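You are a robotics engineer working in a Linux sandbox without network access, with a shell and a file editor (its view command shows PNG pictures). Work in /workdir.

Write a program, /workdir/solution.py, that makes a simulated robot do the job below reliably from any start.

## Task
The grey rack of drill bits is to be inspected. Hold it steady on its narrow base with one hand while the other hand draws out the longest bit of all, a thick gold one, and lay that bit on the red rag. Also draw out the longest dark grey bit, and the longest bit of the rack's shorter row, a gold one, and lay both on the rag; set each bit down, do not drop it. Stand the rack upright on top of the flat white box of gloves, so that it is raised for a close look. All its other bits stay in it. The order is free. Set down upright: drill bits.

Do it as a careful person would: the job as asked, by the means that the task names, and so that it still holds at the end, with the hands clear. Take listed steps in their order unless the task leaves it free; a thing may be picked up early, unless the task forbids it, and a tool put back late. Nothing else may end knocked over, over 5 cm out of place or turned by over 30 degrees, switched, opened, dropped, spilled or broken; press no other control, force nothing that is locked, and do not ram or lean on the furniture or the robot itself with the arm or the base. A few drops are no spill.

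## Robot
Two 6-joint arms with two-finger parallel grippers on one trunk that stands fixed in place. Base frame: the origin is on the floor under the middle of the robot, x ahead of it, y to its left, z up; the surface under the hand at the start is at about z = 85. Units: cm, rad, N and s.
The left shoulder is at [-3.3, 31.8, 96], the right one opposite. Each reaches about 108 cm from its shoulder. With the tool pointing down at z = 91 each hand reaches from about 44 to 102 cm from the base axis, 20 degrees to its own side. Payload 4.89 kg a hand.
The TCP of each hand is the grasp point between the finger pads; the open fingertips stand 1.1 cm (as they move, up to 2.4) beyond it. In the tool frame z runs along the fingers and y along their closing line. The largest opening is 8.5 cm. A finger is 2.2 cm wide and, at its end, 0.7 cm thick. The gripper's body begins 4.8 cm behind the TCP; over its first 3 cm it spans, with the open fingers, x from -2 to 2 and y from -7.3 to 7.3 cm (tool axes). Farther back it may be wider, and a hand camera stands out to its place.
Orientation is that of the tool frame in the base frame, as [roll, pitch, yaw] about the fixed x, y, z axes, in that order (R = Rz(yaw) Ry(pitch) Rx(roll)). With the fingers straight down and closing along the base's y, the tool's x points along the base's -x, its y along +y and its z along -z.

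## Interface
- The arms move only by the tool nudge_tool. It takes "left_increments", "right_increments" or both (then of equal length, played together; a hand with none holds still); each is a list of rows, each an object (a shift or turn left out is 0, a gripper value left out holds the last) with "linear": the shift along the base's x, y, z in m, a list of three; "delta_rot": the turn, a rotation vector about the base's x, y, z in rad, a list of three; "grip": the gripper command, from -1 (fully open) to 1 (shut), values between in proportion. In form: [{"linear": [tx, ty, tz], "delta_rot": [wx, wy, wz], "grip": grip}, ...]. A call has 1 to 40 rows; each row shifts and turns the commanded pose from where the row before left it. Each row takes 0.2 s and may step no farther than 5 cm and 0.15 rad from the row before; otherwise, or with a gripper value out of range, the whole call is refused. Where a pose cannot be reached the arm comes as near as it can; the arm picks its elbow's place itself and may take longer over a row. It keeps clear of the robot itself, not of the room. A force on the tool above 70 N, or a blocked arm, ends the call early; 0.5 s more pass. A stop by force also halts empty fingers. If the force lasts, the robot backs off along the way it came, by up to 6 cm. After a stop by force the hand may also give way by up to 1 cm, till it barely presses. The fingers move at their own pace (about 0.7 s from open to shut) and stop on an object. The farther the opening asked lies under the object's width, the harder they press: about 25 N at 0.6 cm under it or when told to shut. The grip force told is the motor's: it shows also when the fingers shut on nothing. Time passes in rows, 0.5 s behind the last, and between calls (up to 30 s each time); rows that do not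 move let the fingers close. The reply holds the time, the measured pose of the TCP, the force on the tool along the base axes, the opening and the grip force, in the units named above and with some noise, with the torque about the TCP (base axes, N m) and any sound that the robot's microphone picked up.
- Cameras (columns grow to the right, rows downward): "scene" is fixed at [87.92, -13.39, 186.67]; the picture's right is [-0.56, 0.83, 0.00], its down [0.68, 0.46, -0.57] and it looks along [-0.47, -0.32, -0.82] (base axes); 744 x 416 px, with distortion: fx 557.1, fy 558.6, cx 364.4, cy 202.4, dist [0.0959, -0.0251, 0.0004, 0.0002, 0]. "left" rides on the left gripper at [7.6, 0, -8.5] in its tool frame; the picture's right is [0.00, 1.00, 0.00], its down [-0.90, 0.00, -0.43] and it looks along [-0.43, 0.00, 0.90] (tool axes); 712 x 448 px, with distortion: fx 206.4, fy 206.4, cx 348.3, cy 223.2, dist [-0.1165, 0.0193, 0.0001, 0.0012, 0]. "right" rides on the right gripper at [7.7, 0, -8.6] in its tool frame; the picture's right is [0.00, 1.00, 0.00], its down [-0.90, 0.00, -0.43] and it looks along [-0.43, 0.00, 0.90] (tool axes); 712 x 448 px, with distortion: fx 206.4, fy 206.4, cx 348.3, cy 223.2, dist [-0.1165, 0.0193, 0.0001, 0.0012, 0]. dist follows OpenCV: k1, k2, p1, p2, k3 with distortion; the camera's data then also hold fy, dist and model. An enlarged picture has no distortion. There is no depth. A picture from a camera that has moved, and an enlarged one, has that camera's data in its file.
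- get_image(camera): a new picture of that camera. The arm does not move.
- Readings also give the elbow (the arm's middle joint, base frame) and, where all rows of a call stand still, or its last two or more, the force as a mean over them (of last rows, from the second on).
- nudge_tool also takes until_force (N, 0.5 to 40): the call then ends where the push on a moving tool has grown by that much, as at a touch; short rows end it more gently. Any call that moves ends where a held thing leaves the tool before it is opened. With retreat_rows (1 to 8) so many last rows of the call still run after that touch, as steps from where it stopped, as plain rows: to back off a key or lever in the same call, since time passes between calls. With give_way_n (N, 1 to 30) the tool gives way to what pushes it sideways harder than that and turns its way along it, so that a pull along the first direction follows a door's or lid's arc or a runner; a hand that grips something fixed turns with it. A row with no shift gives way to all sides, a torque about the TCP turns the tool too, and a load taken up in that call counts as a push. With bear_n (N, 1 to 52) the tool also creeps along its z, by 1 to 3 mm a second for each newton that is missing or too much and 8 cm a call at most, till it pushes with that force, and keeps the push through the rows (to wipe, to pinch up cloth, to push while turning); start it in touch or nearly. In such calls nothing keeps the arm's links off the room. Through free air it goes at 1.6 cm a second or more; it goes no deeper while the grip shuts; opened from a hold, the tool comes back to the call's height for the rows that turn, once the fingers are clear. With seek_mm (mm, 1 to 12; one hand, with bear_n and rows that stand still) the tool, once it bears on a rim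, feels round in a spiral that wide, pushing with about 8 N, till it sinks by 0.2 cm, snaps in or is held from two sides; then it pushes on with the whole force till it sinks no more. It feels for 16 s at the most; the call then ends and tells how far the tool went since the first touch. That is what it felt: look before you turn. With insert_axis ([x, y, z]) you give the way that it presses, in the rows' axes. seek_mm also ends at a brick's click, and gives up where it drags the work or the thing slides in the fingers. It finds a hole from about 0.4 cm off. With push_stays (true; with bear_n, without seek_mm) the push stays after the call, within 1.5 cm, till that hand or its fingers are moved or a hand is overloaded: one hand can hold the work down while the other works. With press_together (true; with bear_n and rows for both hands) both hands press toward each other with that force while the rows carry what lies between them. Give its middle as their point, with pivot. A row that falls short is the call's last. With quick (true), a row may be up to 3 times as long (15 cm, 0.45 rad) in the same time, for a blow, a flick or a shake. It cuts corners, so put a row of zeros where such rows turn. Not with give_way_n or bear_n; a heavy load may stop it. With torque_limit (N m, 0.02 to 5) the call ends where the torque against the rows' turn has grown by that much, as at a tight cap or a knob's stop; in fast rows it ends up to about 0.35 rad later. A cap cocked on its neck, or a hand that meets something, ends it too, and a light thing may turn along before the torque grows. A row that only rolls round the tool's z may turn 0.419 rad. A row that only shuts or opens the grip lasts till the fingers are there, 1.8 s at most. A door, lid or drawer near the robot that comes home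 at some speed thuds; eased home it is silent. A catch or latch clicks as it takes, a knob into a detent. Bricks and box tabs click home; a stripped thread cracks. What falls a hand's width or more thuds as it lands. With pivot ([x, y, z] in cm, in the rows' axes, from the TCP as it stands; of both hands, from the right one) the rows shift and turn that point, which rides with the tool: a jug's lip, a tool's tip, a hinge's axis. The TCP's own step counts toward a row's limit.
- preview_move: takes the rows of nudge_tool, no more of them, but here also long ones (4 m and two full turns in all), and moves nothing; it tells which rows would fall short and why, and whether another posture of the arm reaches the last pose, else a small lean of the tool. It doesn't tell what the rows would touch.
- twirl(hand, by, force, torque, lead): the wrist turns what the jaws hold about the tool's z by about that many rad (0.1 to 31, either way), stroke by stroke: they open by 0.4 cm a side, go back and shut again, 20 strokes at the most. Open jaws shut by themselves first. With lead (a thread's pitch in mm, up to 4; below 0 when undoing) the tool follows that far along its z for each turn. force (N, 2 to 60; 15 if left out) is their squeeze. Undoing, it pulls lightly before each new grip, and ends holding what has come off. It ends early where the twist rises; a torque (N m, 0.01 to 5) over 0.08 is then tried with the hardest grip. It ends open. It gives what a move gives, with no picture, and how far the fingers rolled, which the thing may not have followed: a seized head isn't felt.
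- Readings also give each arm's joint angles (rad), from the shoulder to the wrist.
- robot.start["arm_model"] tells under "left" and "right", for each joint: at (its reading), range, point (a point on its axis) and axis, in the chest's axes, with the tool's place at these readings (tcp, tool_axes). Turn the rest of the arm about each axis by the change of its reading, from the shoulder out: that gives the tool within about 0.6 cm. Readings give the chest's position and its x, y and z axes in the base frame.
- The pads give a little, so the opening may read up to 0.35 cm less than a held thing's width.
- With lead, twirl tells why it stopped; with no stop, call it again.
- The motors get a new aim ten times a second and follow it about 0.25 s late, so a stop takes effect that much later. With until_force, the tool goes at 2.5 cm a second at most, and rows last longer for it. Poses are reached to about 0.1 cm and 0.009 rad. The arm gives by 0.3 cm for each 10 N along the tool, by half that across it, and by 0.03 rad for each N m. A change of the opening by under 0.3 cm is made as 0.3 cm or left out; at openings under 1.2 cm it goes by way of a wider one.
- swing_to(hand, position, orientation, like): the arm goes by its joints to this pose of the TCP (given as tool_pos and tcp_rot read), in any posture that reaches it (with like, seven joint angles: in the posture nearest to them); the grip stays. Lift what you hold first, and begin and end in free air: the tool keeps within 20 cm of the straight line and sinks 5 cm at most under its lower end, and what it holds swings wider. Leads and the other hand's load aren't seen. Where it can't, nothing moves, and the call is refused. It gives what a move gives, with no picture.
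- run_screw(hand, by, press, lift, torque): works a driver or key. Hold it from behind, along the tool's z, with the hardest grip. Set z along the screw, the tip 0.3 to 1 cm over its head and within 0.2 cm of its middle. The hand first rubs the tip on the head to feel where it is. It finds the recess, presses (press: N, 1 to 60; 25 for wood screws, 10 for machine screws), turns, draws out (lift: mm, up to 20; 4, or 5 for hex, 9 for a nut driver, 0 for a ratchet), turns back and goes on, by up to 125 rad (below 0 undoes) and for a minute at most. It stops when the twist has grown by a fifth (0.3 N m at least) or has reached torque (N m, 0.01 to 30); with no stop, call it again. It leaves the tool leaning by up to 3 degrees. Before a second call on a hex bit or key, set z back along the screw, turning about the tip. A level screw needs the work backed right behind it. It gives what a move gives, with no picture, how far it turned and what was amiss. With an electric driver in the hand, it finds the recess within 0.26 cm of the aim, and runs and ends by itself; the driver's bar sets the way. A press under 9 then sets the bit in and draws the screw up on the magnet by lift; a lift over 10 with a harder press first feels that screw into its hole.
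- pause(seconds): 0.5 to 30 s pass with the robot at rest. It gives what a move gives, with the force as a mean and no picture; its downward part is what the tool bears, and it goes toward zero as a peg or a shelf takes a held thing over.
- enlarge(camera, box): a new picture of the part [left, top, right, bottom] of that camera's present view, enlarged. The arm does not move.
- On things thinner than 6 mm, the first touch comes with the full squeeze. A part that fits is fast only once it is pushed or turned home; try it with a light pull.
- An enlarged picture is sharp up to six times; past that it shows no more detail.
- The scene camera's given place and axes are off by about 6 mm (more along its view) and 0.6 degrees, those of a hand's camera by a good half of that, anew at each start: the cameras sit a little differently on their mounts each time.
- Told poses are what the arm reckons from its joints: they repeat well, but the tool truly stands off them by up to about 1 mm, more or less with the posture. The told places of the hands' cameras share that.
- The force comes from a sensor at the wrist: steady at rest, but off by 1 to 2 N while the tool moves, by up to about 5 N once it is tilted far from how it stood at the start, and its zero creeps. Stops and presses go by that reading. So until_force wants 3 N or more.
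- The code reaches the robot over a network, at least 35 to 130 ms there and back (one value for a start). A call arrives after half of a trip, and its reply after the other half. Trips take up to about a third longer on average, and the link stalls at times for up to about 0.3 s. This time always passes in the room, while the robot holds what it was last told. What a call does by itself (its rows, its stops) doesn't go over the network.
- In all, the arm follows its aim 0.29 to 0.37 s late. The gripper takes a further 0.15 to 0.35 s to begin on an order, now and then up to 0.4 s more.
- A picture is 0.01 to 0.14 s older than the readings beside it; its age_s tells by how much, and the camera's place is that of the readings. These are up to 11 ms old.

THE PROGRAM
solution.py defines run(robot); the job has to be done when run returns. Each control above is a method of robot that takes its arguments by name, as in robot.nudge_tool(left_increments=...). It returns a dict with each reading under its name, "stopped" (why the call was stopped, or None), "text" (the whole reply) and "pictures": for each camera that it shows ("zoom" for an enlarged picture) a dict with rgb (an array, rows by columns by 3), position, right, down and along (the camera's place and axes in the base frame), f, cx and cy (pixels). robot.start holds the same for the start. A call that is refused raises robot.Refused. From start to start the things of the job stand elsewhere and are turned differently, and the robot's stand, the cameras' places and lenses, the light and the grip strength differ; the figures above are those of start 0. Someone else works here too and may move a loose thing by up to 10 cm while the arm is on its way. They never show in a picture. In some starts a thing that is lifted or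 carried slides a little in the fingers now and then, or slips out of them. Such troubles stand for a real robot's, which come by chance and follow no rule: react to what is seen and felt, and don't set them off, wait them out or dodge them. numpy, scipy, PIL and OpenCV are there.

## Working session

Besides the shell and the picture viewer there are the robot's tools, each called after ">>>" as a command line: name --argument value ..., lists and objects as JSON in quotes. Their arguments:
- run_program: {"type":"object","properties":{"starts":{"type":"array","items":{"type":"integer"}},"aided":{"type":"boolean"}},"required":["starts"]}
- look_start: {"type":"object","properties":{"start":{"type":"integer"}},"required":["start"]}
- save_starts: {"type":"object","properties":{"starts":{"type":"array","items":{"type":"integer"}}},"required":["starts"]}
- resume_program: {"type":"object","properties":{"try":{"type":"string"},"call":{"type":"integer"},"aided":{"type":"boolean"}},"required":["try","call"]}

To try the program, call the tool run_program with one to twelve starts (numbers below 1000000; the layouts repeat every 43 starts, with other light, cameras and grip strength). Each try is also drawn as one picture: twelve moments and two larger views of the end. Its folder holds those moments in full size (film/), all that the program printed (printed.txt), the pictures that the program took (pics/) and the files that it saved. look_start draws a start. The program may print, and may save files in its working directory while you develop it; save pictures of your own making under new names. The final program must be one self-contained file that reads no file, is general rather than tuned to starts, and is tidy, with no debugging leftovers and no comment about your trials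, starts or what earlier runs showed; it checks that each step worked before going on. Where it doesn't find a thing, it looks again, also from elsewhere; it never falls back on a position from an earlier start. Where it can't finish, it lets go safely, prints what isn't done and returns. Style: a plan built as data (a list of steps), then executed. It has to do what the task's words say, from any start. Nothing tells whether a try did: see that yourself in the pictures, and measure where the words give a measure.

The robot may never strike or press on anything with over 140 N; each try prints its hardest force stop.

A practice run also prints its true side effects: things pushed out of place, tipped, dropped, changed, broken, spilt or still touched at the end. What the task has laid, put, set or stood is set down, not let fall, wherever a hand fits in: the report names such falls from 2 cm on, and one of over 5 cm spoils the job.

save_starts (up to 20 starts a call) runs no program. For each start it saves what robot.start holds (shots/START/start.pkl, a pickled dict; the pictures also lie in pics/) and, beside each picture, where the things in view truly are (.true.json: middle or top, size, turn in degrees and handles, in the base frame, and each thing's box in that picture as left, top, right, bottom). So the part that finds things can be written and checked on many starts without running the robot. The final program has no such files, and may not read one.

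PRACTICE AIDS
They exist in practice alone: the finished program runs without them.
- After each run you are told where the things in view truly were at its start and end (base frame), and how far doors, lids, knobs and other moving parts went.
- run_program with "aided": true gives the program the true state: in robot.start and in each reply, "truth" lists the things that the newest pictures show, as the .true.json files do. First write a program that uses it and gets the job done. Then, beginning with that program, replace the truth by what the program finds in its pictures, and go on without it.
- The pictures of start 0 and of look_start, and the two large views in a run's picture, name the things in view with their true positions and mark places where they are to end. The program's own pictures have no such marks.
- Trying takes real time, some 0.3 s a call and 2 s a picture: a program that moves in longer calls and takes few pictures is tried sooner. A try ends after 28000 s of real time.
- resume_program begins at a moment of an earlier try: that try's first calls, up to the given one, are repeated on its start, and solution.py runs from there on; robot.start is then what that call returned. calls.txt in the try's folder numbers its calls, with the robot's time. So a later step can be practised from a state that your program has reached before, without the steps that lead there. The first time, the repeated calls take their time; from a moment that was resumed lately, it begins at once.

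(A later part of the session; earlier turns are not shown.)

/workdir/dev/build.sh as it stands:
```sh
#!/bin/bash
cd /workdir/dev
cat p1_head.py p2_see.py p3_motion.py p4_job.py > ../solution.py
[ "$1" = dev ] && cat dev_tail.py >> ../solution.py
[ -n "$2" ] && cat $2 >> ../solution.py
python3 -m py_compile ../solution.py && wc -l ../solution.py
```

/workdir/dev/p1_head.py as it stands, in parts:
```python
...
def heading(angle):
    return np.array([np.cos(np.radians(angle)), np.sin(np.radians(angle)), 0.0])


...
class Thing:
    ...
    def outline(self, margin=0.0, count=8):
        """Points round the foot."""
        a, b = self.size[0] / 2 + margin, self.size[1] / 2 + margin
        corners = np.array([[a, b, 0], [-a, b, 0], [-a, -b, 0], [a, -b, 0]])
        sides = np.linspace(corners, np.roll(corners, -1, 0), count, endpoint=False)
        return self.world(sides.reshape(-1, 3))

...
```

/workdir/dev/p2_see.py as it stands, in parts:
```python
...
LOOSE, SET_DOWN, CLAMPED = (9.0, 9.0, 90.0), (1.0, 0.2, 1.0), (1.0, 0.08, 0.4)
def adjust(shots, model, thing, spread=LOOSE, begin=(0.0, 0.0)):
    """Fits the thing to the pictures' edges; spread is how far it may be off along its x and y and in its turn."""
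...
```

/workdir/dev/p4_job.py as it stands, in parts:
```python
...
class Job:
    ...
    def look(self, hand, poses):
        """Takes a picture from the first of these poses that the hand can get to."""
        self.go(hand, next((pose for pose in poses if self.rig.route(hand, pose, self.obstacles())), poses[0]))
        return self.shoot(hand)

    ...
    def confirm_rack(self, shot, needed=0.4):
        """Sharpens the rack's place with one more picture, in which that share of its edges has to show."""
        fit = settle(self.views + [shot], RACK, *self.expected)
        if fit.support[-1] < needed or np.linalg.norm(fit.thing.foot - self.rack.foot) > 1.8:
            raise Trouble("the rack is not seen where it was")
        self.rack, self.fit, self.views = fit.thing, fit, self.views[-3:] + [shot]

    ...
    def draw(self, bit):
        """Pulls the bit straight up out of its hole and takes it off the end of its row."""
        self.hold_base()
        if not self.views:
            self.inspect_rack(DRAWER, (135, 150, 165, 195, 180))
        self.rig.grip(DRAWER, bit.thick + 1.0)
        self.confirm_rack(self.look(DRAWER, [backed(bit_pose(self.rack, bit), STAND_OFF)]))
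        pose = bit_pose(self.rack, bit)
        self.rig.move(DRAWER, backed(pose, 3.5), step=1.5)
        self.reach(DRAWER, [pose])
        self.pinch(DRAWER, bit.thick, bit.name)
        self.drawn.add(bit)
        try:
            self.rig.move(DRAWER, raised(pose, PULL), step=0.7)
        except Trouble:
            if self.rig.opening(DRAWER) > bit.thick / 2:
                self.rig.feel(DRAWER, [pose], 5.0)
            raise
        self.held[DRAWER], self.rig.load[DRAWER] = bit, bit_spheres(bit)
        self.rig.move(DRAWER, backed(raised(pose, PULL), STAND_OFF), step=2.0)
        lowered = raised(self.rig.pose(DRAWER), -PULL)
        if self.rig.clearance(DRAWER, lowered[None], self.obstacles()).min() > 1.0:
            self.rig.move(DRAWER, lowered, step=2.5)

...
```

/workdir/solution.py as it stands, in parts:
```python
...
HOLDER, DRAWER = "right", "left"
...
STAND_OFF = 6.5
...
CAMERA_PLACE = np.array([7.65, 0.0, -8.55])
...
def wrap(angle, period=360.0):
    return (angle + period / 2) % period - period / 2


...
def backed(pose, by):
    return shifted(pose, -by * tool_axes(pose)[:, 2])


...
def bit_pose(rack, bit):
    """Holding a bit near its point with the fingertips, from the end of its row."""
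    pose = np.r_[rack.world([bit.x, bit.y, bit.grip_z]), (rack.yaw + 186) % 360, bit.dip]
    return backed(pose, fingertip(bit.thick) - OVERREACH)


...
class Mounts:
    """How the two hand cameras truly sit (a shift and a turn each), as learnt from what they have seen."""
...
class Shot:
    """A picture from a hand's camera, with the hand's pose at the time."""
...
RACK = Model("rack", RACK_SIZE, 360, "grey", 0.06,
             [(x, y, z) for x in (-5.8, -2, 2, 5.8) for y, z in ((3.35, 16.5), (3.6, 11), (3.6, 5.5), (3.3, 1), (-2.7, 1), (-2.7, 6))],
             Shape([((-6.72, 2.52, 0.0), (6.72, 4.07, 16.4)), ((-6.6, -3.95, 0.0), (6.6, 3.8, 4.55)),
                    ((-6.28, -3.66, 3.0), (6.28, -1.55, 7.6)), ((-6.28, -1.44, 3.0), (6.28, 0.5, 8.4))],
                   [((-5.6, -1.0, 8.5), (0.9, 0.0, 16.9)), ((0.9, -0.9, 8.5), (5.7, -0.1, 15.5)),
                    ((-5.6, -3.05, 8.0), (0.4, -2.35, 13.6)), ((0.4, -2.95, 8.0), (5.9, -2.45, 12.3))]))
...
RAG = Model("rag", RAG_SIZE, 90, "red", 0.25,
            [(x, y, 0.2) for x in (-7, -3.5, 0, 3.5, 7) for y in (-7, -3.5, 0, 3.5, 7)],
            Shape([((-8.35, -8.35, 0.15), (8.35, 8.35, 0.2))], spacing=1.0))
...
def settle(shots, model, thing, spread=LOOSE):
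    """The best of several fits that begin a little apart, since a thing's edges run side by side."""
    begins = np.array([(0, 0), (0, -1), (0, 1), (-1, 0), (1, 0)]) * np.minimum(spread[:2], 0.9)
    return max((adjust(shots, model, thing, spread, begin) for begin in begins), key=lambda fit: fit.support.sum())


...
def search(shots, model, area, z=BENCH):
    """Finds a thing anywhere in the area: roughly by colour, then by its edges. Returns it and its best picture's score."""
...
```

View /tmp/s600.png

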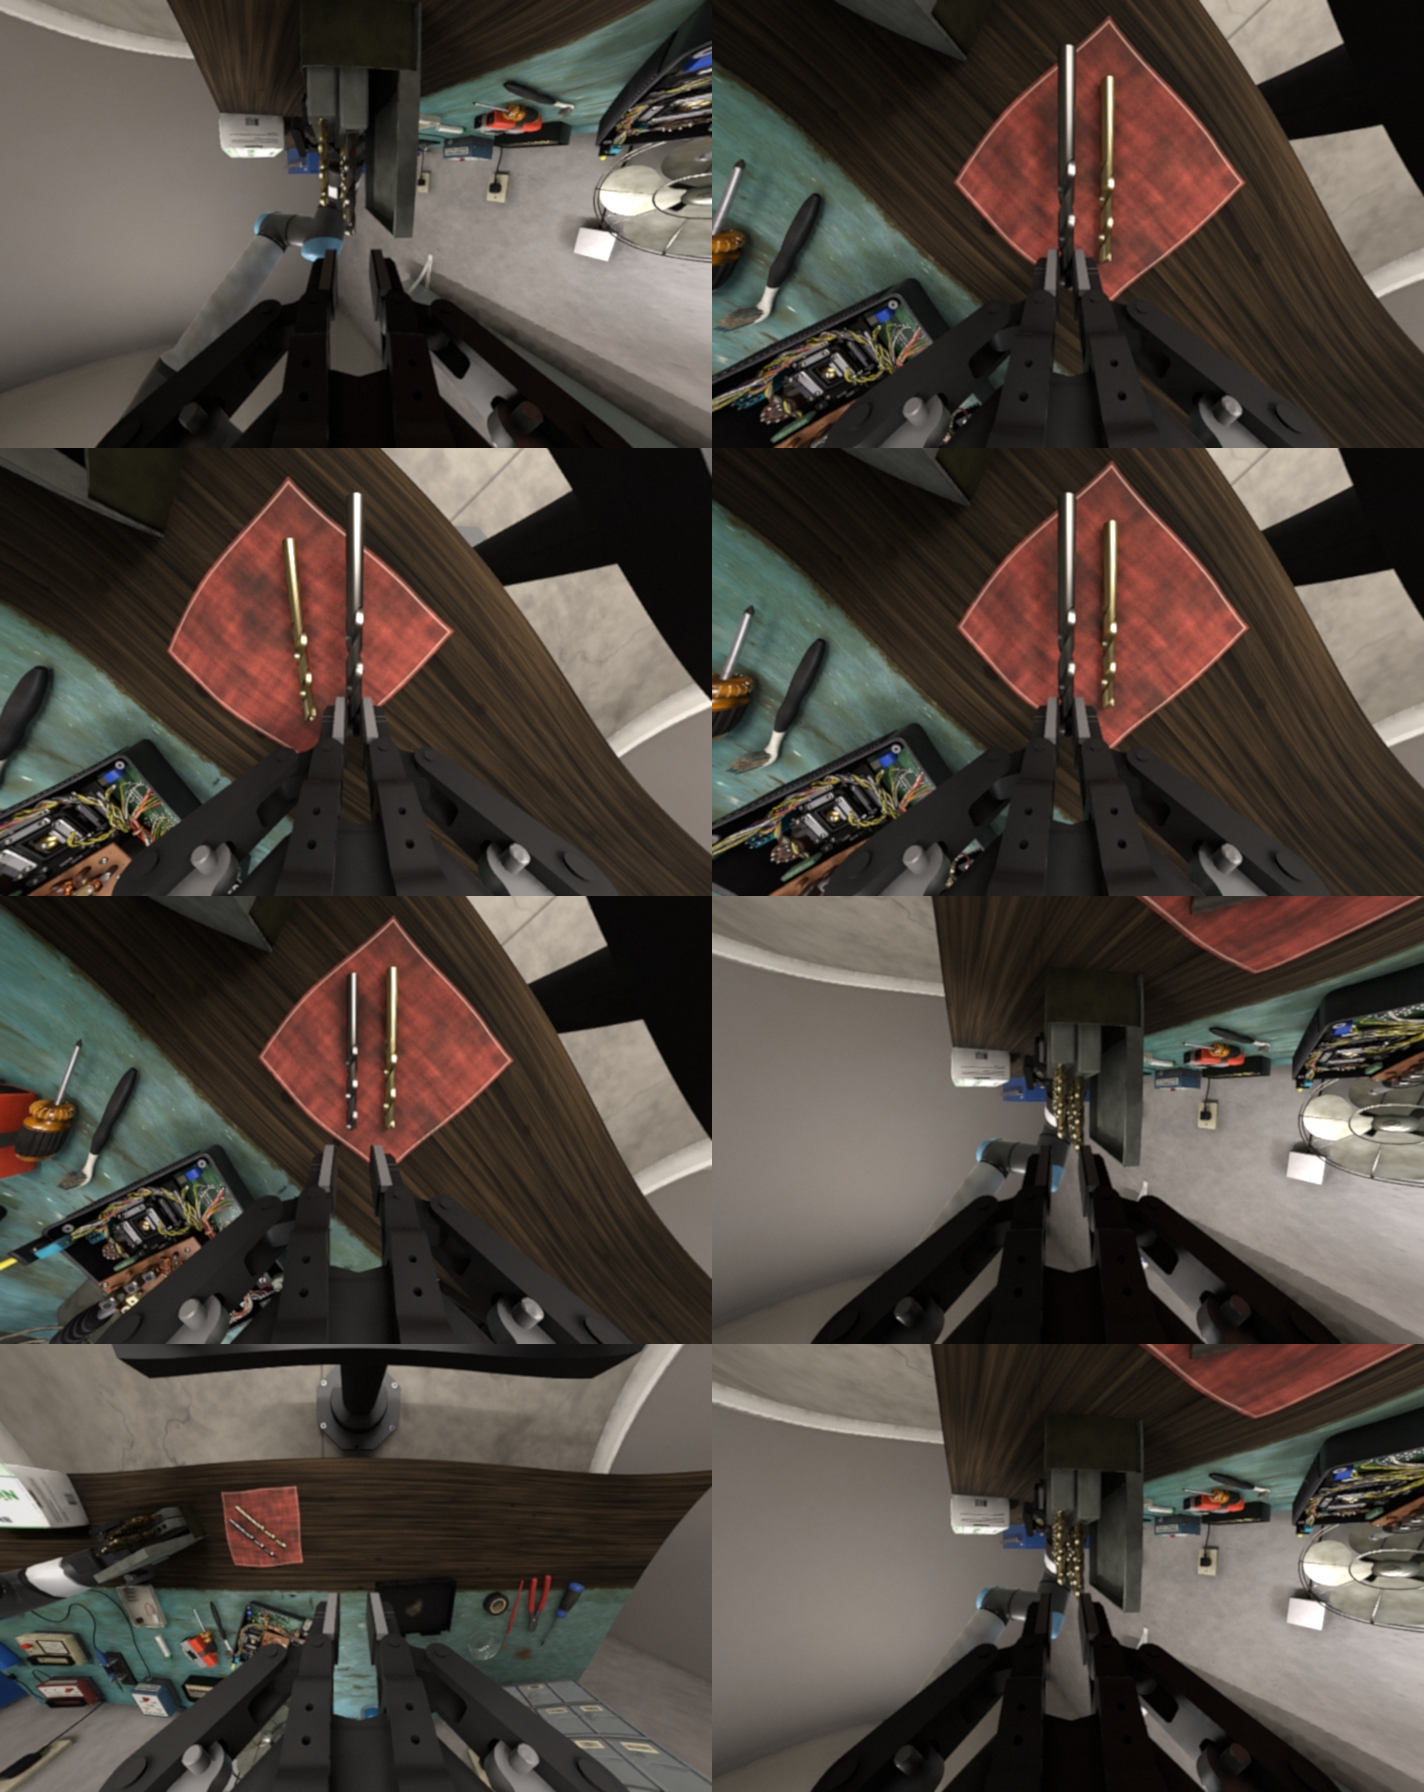

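```bash
cd /workdir/dev && ls -t | head -40; cat r; cat dev_tail.py | head -120; cat ../runs/023_start600/pics/095_left.json
```

```text
_x.py
p4_job.py
p3_motion.py
mk_fault.py
t_fake.py
t_lying.py
p2_see.py
out
t_rag.py
p1_head.py
x_prev.py
p4_old.py
t_ly3.py
t_ly2.py
t_low.py
x_drop.py
t_survey.py
dev_tail.py
t_slip.py
t_conf.py
common.py
t_seq.py
t_cal.py
build.sh
t_search.py
t_see.py
old_p2.py
r
e4.py
t_plan.py
g.py
e3.py
base.py
e2.py
tri.py
e1.py
kin.py
#!/bin/bash
cd /workdir/dev; cat > /workdir/dev/_tmp$$.py; python3 _tmp$$.py "$@"; rm -f _tmp$$.py


# ======== practice logging only ========
import json as _json, sys as _sys, time as _time
np.set_printoptions(precision=2, suppress=True, linewidth=200)
_out = None; _log = []; _T = {}; _rig = []
def _say(*a):
    global _out
    _out = _out or open('log.txt', 'w')
    print(round(_rig[0].reading['t'], 1), *a, file=_out, flush=True)
def _true_rack():
    XY={'10':(-5.036,-.495),'9.5':(-3.6,-.495),'9':(-2.211,-.495),'8.7':(-.864,-.495),'8.5':(.443,-.495),'8':(1.729,-.495),'7.5':(2.969,-.495),'7.2':(4.164,-.495),'7':(5.322,-.495),'6.8':(-5.198,-2.7),'6.4':(-2.987,-2.7),'6':(-1.917,-2.7),'5.8':(-.869,-2.7),'5.5':(.125,-2.7),'5.2':(1.123,-2.7),'5':(2.073,-2.7),'4.8':(3.038,-2.7),'4.5':(3.944,-2.7),'4.2':(4.841,-2.7),'4':(5.695,-2.7)}
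    T={t['name']:t for t in (_log[-1]['truth'] or [])}
    if 'drill index' not in T: return None
    r=T['drill index'];A=[(0,0)];B=[r['centre'][:2]];r0=Thing(*r['centre'][:2],r['foot_top_z'][0],r['yaw'],RACK_SIZE)
    for n,t in T.items():
        if 'bit' in n and np.hypot(*(r0.local(t['centre'])[:2]-XY[n.split()[0]]))<.3 and t['tilt']<2:A.append(XY[n.split()[0]]);B.append(t['centre'][:2])
    A=np.c_[A,np.zeros(len(A))]
    f=least_squares(lambda v:np.r_[(Thing(v[0],v[1],0,v[2],0).world(A)[:,:2]-B).ravel()/.03,(v[2]-r['yaw'])/.3],[r0.x,r0.y,r0.yaw])
    return Thing(f.x[0],f.x[1],r0.z,f.x[2],RACK_SIZE)
def _wrap(cls, name, after):
    inner = getattr(cls, name)
    def outer(self, *a, **k):
        try: r = inner(self, *a, **k)
        except Trouble as e:
            _say('!!', name, e); after(self, None, *a, **k); raise
        after(self, r, *a, **k); return r
    setattr(cls, name, outer)
def _callers():
    f, names = _sys._getframe(1), []
    while f:
        if f.f_code.co_name in vars(Job) and f.f_code.co_name not in ('look', 'go', 'shoot'): names.append(f.f_code.co_name)
        f = f.f_back
    return names
def _shoot(self, hand):
    reply = self.robot.get_image(camera=hand); p = reply['pictures'][hand]; g = self.rig
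    _log.append(dict(tag=(_callers() + [''])[0], t=g.reading['t'], hand=hand, pos=np.array(p['position']).tolist(), tool=g.position(hand).tolist(), axes=g.axes(hand).tolist(), opening=g.opening(hand), truth=reply.get('truth')))
    _json.dump(_log, open('log.json', 'w')); _say('pic', len(_log) - 1, hand, _log[-1]['tag'])
    for t in reply.get('truth') or []:
        n = t['name']; t = dict(dict(yaw=0, tilt=0, foot_top_z=0), **t)
        if n in ('drill index', 'shop rag', 'box of nitrile gloves', '10 mm drill bit', '9.5 mm drill bit', '6.8 mm drill bit'):
            old = _T.get(n); inrack = 'bit' in n and t['tilt'] < 4 and not self.held[DRAWER]
            if not inrack and (old is None or np.abs(np.array(old['centre']) - t['centre']).max() > 0.25 or abs(old['tilt'] - t['tilt']) > 1):
                _say('    true', n, t['centre'], t['yaw'], 'tilt', t['tilt'], t['foot_top_z'])
            _T[n] = t
    return Shot(p, hand, g.position(hand), g.axes(hand), g.opening(hand), self.mounts)
Job.shoot = _shoot
def _err(self):
    t = _true_rack()
    return t and np.r_[t.local(self.rack.foot)[:2], wrap(self.rack.yaw - t.yaw)]
_adjust = adjust; _last = [None]; _settle = settle
def adjust(*a, **k):
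    _last[0] = _adjust(*a, **k); return _last[0]
def settle(*a, **k):
    _last[0] = _settle(*a, **k); return _last[0]
_search = search
def search(shots, model, *a, **k):
    t0 = _time.process_time(); r = _search(shots, model, *a, **k)
    _say('  search', model.name, r[0] and np.array([r[0].x, r[0].y, r[0].yaw]), round(float(r[1]), 2), 'cpu', round(_time.process_time() - t0, 1)); return r
_wrap(Job, 'confirm_rack', lambda s, r, *a: _say('  CONF', _log[-1]['tag'], _err(s), 'sup', _last[0].support, 'mount', _last[0].mounts[[0,1,2,6,7,8]]))
_wrap(Job, 'confirm_box', lambda s, r, *a: _say('  watch', np.abs(_last[0].thing.outline()-s.box.outline()).max().round(2), _last[0].support, np.array([s.box.x, s.box.y, s.box.yaw])))
_wrap(Rig, '__init__', lambda s, r, *a: _rig.append(s))
_wrap(Rig, 'send', lambda s, r, h, rows, **k: _say(' ', h[0], '/'.join(_callers()[:2]), len(rows), s.pose(h), 'F', s.reading[h + '_force'], 'T', s.reading[h + '_wrist_torque'], s.opening(h), (r or '')[:110]))
_wrap(Rig, 'force', lambda s, r, h: _say('  force', h, r, s.reading[h + '_wrist_torque'], s.opening(h)))
{"position": [40.96, -25.04, 95.96], "right": [0.8985, 0.439, -0.0011], "down": [-0.0386, 0.0816, 0.9959], "along": [0.4374, -0.8948, 0.0902], "f": 206.4, "cx": 348.3, "cy": 223.2, "fy": 206.4, "dist": [-0.1165, 0.0193, 0.0001, 0.0012, 0], "model": "radial", "age_s": 0.023}
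```

```bash
cd /workdir/dev && cat > t_replay.py <<'E'
import sys, json, glob, os
sys.path.insert(0,'/workdir')
import numpy as np
from PIL import Image
import solution as S
from solution import *
np.set_printoptions(precision=2,suppress=True,linewidth=200)
CT=np.array([[0,1,0],[-.902,0,-.432],[-.432,0,.902]]).T
def load(path,opening,mounts):
    p=json.load(open(path[:-4]+'.json')); p['rgb']=np.array(Image.open(path).convert('RGB'))
    F=np.column_stack([p['right'],p['down'],p['along']]); ax=F@CT.T
    hand='left' if 'left' in path else 'right'
    pos=np.array(p['position'])-ax@CAMERA_PLACE
    return Shot(p,hand,pos,ax,opening,mounts)
if __name__=='__main__':
    m=Mounts(); d='/workdir/runs/023_start600/pics/'
    for k in ['003','059','081','083','085','112','147']:
        s=load(d+k+'_left.png',1.0,m)
        r,sc=search([s],RAG,(38,62,-90,20))
        print(k,np.array([r.x,r.y,wrap(r.yaw,90)]),round(sc,2))
    m=Mounts(); views=[]; 
    rack,sc=search([load(d+'041_left.png',8.5,m)],RACK,(38,62,-90,20)); print(rack,sc)
    for k,o in [('041',8.5),('046',2.0),('069',1.95),('095',1.68),('102',1.68)]:
        s=load(d+k+'_left.png',o,m)
        f=settle(views+[s],RACK,rack,(1,.2,1)); print(k,np.array([f.thing.x,f.thing.y,f.thing.yaw]),f.support)
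        if k!='095': views.append(s)
E
python3 t_replay.py
```

```text
003 [ 53.27 -23.75   1.22] 0.87
059 [ 53.34 -23.9    1.7 ] 0.85
081 [ 53.54 -24.06  -0.18] 0.7
083 [ 53.31 -23.83   1.97] 0.81
085 [ 53.34 -23.94   1.59] 0.74
112 [ 53.34 -23.92   1.52] 0.87
147 [ 53.29 -24.05   1.54] 0.78
Thing(x=np.float64(53.599363094267055), y=np.float64(-45.409658635354255), z=np.float64(85.0), yaw=np.float64(290.336277737254), size=(13.6, 8.2, 17.6)) 0.7029394
041 [ 53.6  -45.41 290.33] [0.76]
046 [ 53.5  -45.5  290.26] [0.76 0.7 ]
069 [ 53.46 -45.56 290.24] [0.76 0.72 0.66]
095 [ 53.47 -45.6  290.4 ] [0.76 0.71 0.68 0.43]
102 [ 53.48 -45.61 290.42] [0.77 0.69 0.66 0.48]
```

```bash
cd /workdir/runs && python3 - <<'E'
import glob,re,collections,numpy as np
D=collections.defaultdict(list)
for f in sorted(glob.glob('01[2346]_*/log.txt')+glob.glob('02[0-2]_*/log.txt')):
    cnt=collections.Counter()
    for l in open(f):
        m=re.search(r'CONF (\w+) .* sup \[([^\]]*)\]',l)
        if m:
            tag=m.group(1); cnt[tag]+=1
            D[(tag,min(cnt[tag],3))].append((float(m.group(2).split()[-1]),f.split('/')[0]))
for k,v in sorted(D.items()):
    v.sort(); a=np.array([x for x,_ in v])
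    print(k,len(v),'pct',np.percentile(a,[0,5,25,50,100]).round(2),v[:3])
E
grep -h "search rag" 016_*/log.txt 022_*/log.txt | awk '{print $(NF-2)}' | sort -n | head -8 | tr '\n' ' '
```

```text
('draw', 1) 57 pct [0.58 0.61 0.69 0.72 0.81] [(0.58, '012_start16'), (0.6, '022_start16'), (0.61, '012_start20')]
('draw', 2) 57 pct [0.58 0.65 0.68 0.71 0.79] [(0.58, '012_start20'), (0.62, '014_start471'), (0.63, '021_start18')]
('draw', 3) 68 pct [0.42 0.47 0.56 0.62 0.75] [(0.42, '021_start18'), (0.44, '013_start23'), (0.46, '020_start7')]
('hold_base', 1) 57 pct [0.71 0.73 0.78 0.8  0.88] [(0.71, '014_start207'), (0.73, '012_start13'), (0.73, '012_start14')]
('inspect_rack', 1) 58 pct [0.26 0.51 0.6  0.64 0.82] [(0.26, '020_start9'), (0.42, '012_start14'), (0.46, '012_start13')]
('inspect_rack', 2) 57 pct [0.42 0.67 0.75 0.78 0.82] [(0.42, '012_start14'), (0.53, '013_start32'), (0.63, '020_start9')]
('inspect_rack', 3) 4 pct [0.47 0.51 0.65 0.75 0.8 ] [(0.47, '013_start32'), (0.71, '012_start14'), (0.79, '020_start9')]
('lift_rack', 1) 58 pct [0.24 0.74 0.81 0.86 0.96] [(0.24, '013_start32'), (0.27, '020_start9'), (0.67, '014_start383')]
('lift_rack', 2) 54 pct [0.25 0.85 0.9  0.91 0.95] [(0.25, '013_start32'), (0.81, '020_start9'), (0.84, '013_start30')]
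('lift_rack', 3) 6 pct [0.25 0.41 0.88 0.9  0.93] [(0.25, '013_start32'), (0.88, '021_start17'), (0.88, '021_start18')]
('stand_rack', 1) 57 pct [0.66 0.83 0.89 0.92 0.96] [(0.66, '013_start23'), (0.79, '014_start207'), (0.81, '013_start21')]
('stand_rack', 2) 53 pct [0.56 0.62 0.69 0.75 0.92] [(0.56, '016_start8'), (0.59, '013_start21'), (0.61, '022_start21')]
('stand_rack', 3) 4 pct [0.63 0.64 0.68 0.77 0.84] [(0.63, '021_start18'), (0.7, '020_start11'), (0.84, '020_start5')]
0.45 0.5 0.5 0.52 0.52 0.52 0.52 0.54 
```

```bash
cd /workdir/runs && grep -B2 "search rag" 016_*/log.txt 022_*/log.txt | grep -E "search rag|pic" | paste - - | awk '{print $(NF-2), $0}' | sort -n | head -8 | cut -c1-200
cd /workdir/dev && cat > t_rag2.py <<'E'
from t_replay import *
from multiprocessing import Pool
TR={600:(53.3,-24.2),605:(43.3,-14.2),611:(48.3,-19.2),618:(48.3,-19.2),624:(48.3,-14.2),631:(48.3,-19.2),637:(48.3,-14.2),642:(53.3,-19.2),650:(48.3,-19.2),657:(48.3,-14.2),664:(43.3,-24.2),670:(48.3,-19.2)}
def one(n):
    out=[]
    for f in sorted(glob.glob(f'/workdir/runs/023_start{n}/pics/*_left.png'))[1:]:
        s=load(f,1.0,Mounts())
        if s.frame[2,2]>-0.8: continue
        if 99<s.origin[2]<120 or s.origin[2]>125 or True:
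            r,sc=search([s],RAG,(TR[n][0]-14,TR[n][0]+14,-90,20))
            out.append((os.path.basename(f)[:3],round(s.origin[2]-85),round(float(sc),2),r and (round(r.x-TR[n][0],1),round(r.y-TR[n][1],1),round(wrap(r.yaw-1.7,90),1))))
    return n,out
with Pool(6) as P:
    for n,o in P.map(one,TR): print(n,' '.join(f'{a}/{h}:{s}{tuple(map(float,e)) if e else e}' for a,h,s,e in o))
E
python3 t_rag2.py
```

```text
0.45 016_start33/log.txt-137.6 pic 11 left lay	016_start33/log.txt:137.6   search rag [ 53.77 -19.65  89.53] 0.45 cpu 1.0
0.5 016_start295/log.txt-102.7 pic 8 left lay	016_start295/log.txt:102.7   search rag [ 43.31 -19.2    2.58] 0.5 cpu 1.0
0.5 016_start295/log.txt-143.1 pic 11 left lay	016_start295/log.txt:143.1   search rag [ 45.2  -19.26  -0.41] 0.5 cpu 1.0
0.52 016_start14/log.txt-151.4 pic 11 left lay	016_start14/log.txt:151.4   search rag [ 48.47 -19.14   0.3 ] 0.52 cpu 1.0
0.52 016_start295/log.txt-147.9 pic 13 left lay	016_start295/log.txt:147.9   search rag [ 43.3  -19.29  90.41] 0.52 cpu 1.0
0.52 016_start33/log.txt-98.0 pic 8 left lay	016_start33/log.txt:98.0   search rag [ 53.69 -19.35   1.33] 0.52 cpu 1.0
0.52 016_start8/log.txt-148.4 pic 12 left lay	016_start8/log.txt:148.4   search rag [ 42.29 -19.25  -0.51] 0.52 cpu 1.0
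0.54 016_start29/log.txt-102.0 pic 8 left lay	016_start29/log.txt:102.0   search rag [ 48.59 -19.25  91.25] 0.54 cpu 1.1
600 003/45:0.87(-0.0, 0.5, -0.5) 059/16:0.85(0.0, 0.3, -0.0) 065/19:0.84(0.1, 0.2, -0.4) 081/16:0.71(0.0, 0.3, -0.0) 083/16:0.79(0.0, 0.3, 0.0) 085/16:0.74(0.0, 0.3, -0.1) 091/19:0.8(0.2, 0.2, -1.5) 098/45:0.75(-0.1, 0.4, -0.5) 112/17:0.87(0.0, 0.3, -0.2) 117/20:0.86(0.0, 0.3, -0.2) 147/28:0.78(-0.0, 0.2, -0.2)
605 003/45:0.9(0.3, -0.3, -0.6) 058/16:0.83(0.5, -0.1, -0.1) 064/19:0.86(0.5, -0.1, -0.5) 081/16:0.8(0.6, -0.1, -1.3) 087/19:0.87(0.5, -0.2, -0.5) 100/17:0.89(0.4, -0.1, 0.0) 106/20:0.87(0.4, -0.1, 0.0) 137/28:0.87(0.4, -0.2, -0.1)
611 003/45:0.85(-0.4, 0.2, -0.9) 060/16:0.84(-0.1, 0.0, -0.6) 066/19:0.83(-0.1, -0.0, -0.7) 082/16:0.83(-0.2, 0.1, 0.3) 088/19:0.84(-0.0, -0.0, -1.7) 102/17:0.92(-0.2, 0.1, 0.1) 107/20:0.84(-0.2, 0.0, -0.4) 138/28:0.8(-0.3, -0.1, -0.4)
618 003/45:0.87(0.1, 0.3, -0.5) 060/16:0.79(0.2, 0.1, -1.0) 066/19:0.83(0.1, 0.1, -0.3) 082/16:0.81(0.1, 0.1, -0.2) 088/19:0.84(0.2, 0.1, -0.5) 102/17:0.91(0.1, 0.3, 0.9) 107/20:0.87(0.1, 0.2, 0.4) 138/28:0.8(0.0, 0.1, -0.1)
624 003/45:0.88(-0.7, -0.2, -0.3) 058/16:0.82(-0.1, -0.6, -0.1) 064/19:0.83(0.0, -0.7, -1.0) 080/16:0.81(-0.1, -0.6, 0.0) 086/19:0.84(-0.1, -0.7, -0.4) 100/17:0.91(-0.1, -0.5, 0.2) 105/20:0.87(-0.1, -0.5, 0.7) 136/28:0.81(-0.2, -0.8, -0.0)
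631 003/45:0.9(0.0, -0.1, -0.2) 059/16:0.82(0.3, -0.3, 0.3) 065/19:0.86(0.3, -0.3, 0.2) 081/16:0.83(0.3, -0.4, 0.2) 087/19:0.87(0.3, -0.4, -0.2) 101/17:0.79(0.2, -0.2, 0.2) 106/20:0.8(0.2, -0.2, 0.4) 137/28:0.82(0.2, -0.4, 0.2)
637 003/45:0.96(0.2, -0.2, -0.6) 059/16:0.84(0.5, -0.1, 0.2) 065/19:0.82(0.5, -0.1, 0.0) 081/16:0.8(0.5, -0.2, 0.0) 087/19:0.82(0.5, -0.2, -0.4) 101/17:0.86(0.3, -0.1, 0.2) 106/20:0.85(0.4, -0.1, 0.3) 136/28:0.81(0.5, -0.1, -0.0)
642 003/45:0.78(-0.1, -0.1, -0.5) 058/16:0.84(0.5, -0.1, -1.1) 064/19:0.86(0.4, -0.1, -0.2) 080/16:0.82(0.4, -0.1, -0.9) 086/19:0.85(0.5, -0.1, -1.3) 100/17:0.89(0.4, 0.1, 0.2) 106/20:0.89(0.4, 0.0, 0.3) 136/28:0.74(0.3, -0.2, -0.1)
650 003/45:0.95(-0.4, 0.3, -0.9) 059/16:0.85(-0.1, 0.0, -1.0) 065/19:0.86(-0.1, -0.0, -1.2) 081/16:0.7(-0.0, -0.1, -0.3) 087/19:0.84(-0.0, -0.1, -1.0) 103/17:0.9(-0.2, 0.0, -0.4) 109/20:0.87(-0.2, 0.0, -0.3) 139/28:0.84(-0.2, -0.1, -0.5)
657 003/45:0.89(-0.1, -0.1, -0.8) 059/16:0.85(0.2, -0.1, -0.3) 065/19:0.87(0.3, -0.1, -1.5) 081/16:0.78(0.4, -0.1, -1.5) 087/19:0.86(0.3, -0.1, -0.8) 101/17:0.9(0.2, -0.0, -0.2) 107/20:0.87(0.2, -0.0, -0.2) 137/28:0.87(0.2, -0.2, -0.4)
664 003/45:0.82(0.3, -0.0, -0.5) 059/16:0.84(0.4, 0.2, -1.1) 065/19:0.83(0.3, 0.2, -0.4) 081/16:0.81(0.3, 0.2, -0.6) 087/19:0.83(0.3, 0.1, -0.5) 101/17:0.92(0.3, 0.3, 0.3) 106/20:0.85(0.3, 0.2, -0.1) 137/28:0.75(0.2, 0.1, -0.1)
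670 003/45:0.76(-0.5, 0.1, -0.4) 058/16:0.79(0.1, -0.3, -2.8) 064/19:0.86(-0.4, -0.1, 0.6) 080/16:0.71(-1.9, -0.2, -5.8) 086/19:0.86(-0.4, -0.2, -0.2) 101/17:0.83(-0.2, -0.2, -0.7) 107/20:0.74(0.0, -0.4, -2.6) 137/28:0.78(-0.5, -0.2, 0.5)
```

```bash
cd /workdir/dev && cat > t_rag3.py <<'E'
from t_replay import *
from multiprocessing import Pool
ST=[600,605,611,618,624,631,637,642,650,657,664,670]
def one(n):
    rng=np.random.default_rng(n); good=[]; bad=[]; rg=[]; rb=[]
    fs=sorted(glob.glob(f'/workdir/runs/023_start{n}/pics/*_left.png'))[1:]
    shots=[load(f,1.3,Mounts()) for f in fs]
    rag,_=search(shots[:1],RAG,(38,62,-90,20))
    for s in shots[1:]:
        if s.frame[2,2]>-0.8 or s.origin[2]>125: continue
        def test(b):
            f=adjust([s],RAG,b); return f.support[0], np.abs(f.thing.outline()-b.outline()).max()
        good.append(test(rag))
        for k in range(16):
            d=rng.uniform(2.5,10)*heading(rng.choice([0,90,180,270,rng.uniform(0,360)])+rag.yaw)
            bad.append(test(replace(rag,x=rag.x+d[0],y=rag.y+d[1])))
    m=Mounts()
    ins=load(fs[1],8.5,m); rack,sc=search([ins],RACK,(38,62,-90,20))
    for f,s in zip(fs,shots):
        if abs(s.frame[2,2])<0.4:
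            s=load(f,1.8,m)
            r=settle([ins,s],RACK,rack,(1,.2,1)); rg.append(r.support[-1])
            for k in range(4):
                d=rng.uniform(2.5,10)*heading(rng.uniform(0,360))
                w=replace(r.thing,x=rack.x+d[0],y=rack.y+d[1]); rb.append(settle([s],RACK,w,CLAMPED).support[-1])
    return good,bad,rg,rb
with Pool(6) as P: R=P.map(one,ST)
g,b,rg,rb=[np.concatenate([r[i] for r in R]) for i in range(4)]
print('rag right: support',np.percentile(g[:,0],[0,5,25,50]),'shift',np.percentile(g[:,1],[50,95,100]),len(g))
k=b[:,1]<1.5; print('rag wrong, fit stayed:',k.sum(),'of',len(b),np.percentile(b[k,0],[50,95,99,100]))
print('rack right',np.sort(rg)[:8],'wrong',np.percentile(rb,[50,75,95,100]))
E
python3 t_rag3.py
```

```text
rag right: support [0.83 0.91 0.94 0.96] shift [0.32 0.65 0.71] 86
rag wrong, fit stayed: 1359 of 1376 [0.57 0.78 0.84 0.9 ]
rack right [0.45 0.52 0.63 0.64 0.64 0.65 0.65 0.65] wrong [0.32 0.4  0.5  0.54]
```

```bash
cd /workdir/dev && python3 - <<'E'
s=open('p4_job.py').read()
a="self.confirm_rack(self.look(DRAWER, [backed(bit_pose(self.rack, bit), STAND_OFF)]))"
assert s.count(a)==1
open('p4_job.py','w').write(s.replace(a,a[:-1]+", 0.3)"))
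E
./build.sh && grep -n "confirm_rack(" ../solution.py && tail -5 ../solution.py && md5sum ../solution.py
```

```text
1202 ../solution.py
780:    def confirm_rack(self, shot, needed=0.4):
792:                self.confirm_rack(self.look(hand, [pose]), 0.0)
920:        self.confirm_rack(self.look(HOLDER, [raised(lid_pose(self.rack, azimuth), STAND_OFF)]), 0.6)
945:        self.confirm_rack(self.shoot(HOLDER))
961:        self.confirm_rack(self.look(HOLDER, base_way(self.rack)[:1]), 0.6)
1012:        self.confirm_rack(self.look(DRAWER, [backed(bit_pose(self.rack, bit), STAND_OFF)]), 0.3)
            for last_step in GIVING_UP:
                perform(job, last_step, attempts=1)
            print("Not done:", "; ".join(later.words for later in PLAN[index:-1] or [step]))
            return
    print("Done.")
77c8681790421a5aca9548825f870fa9  ../solution.py
```

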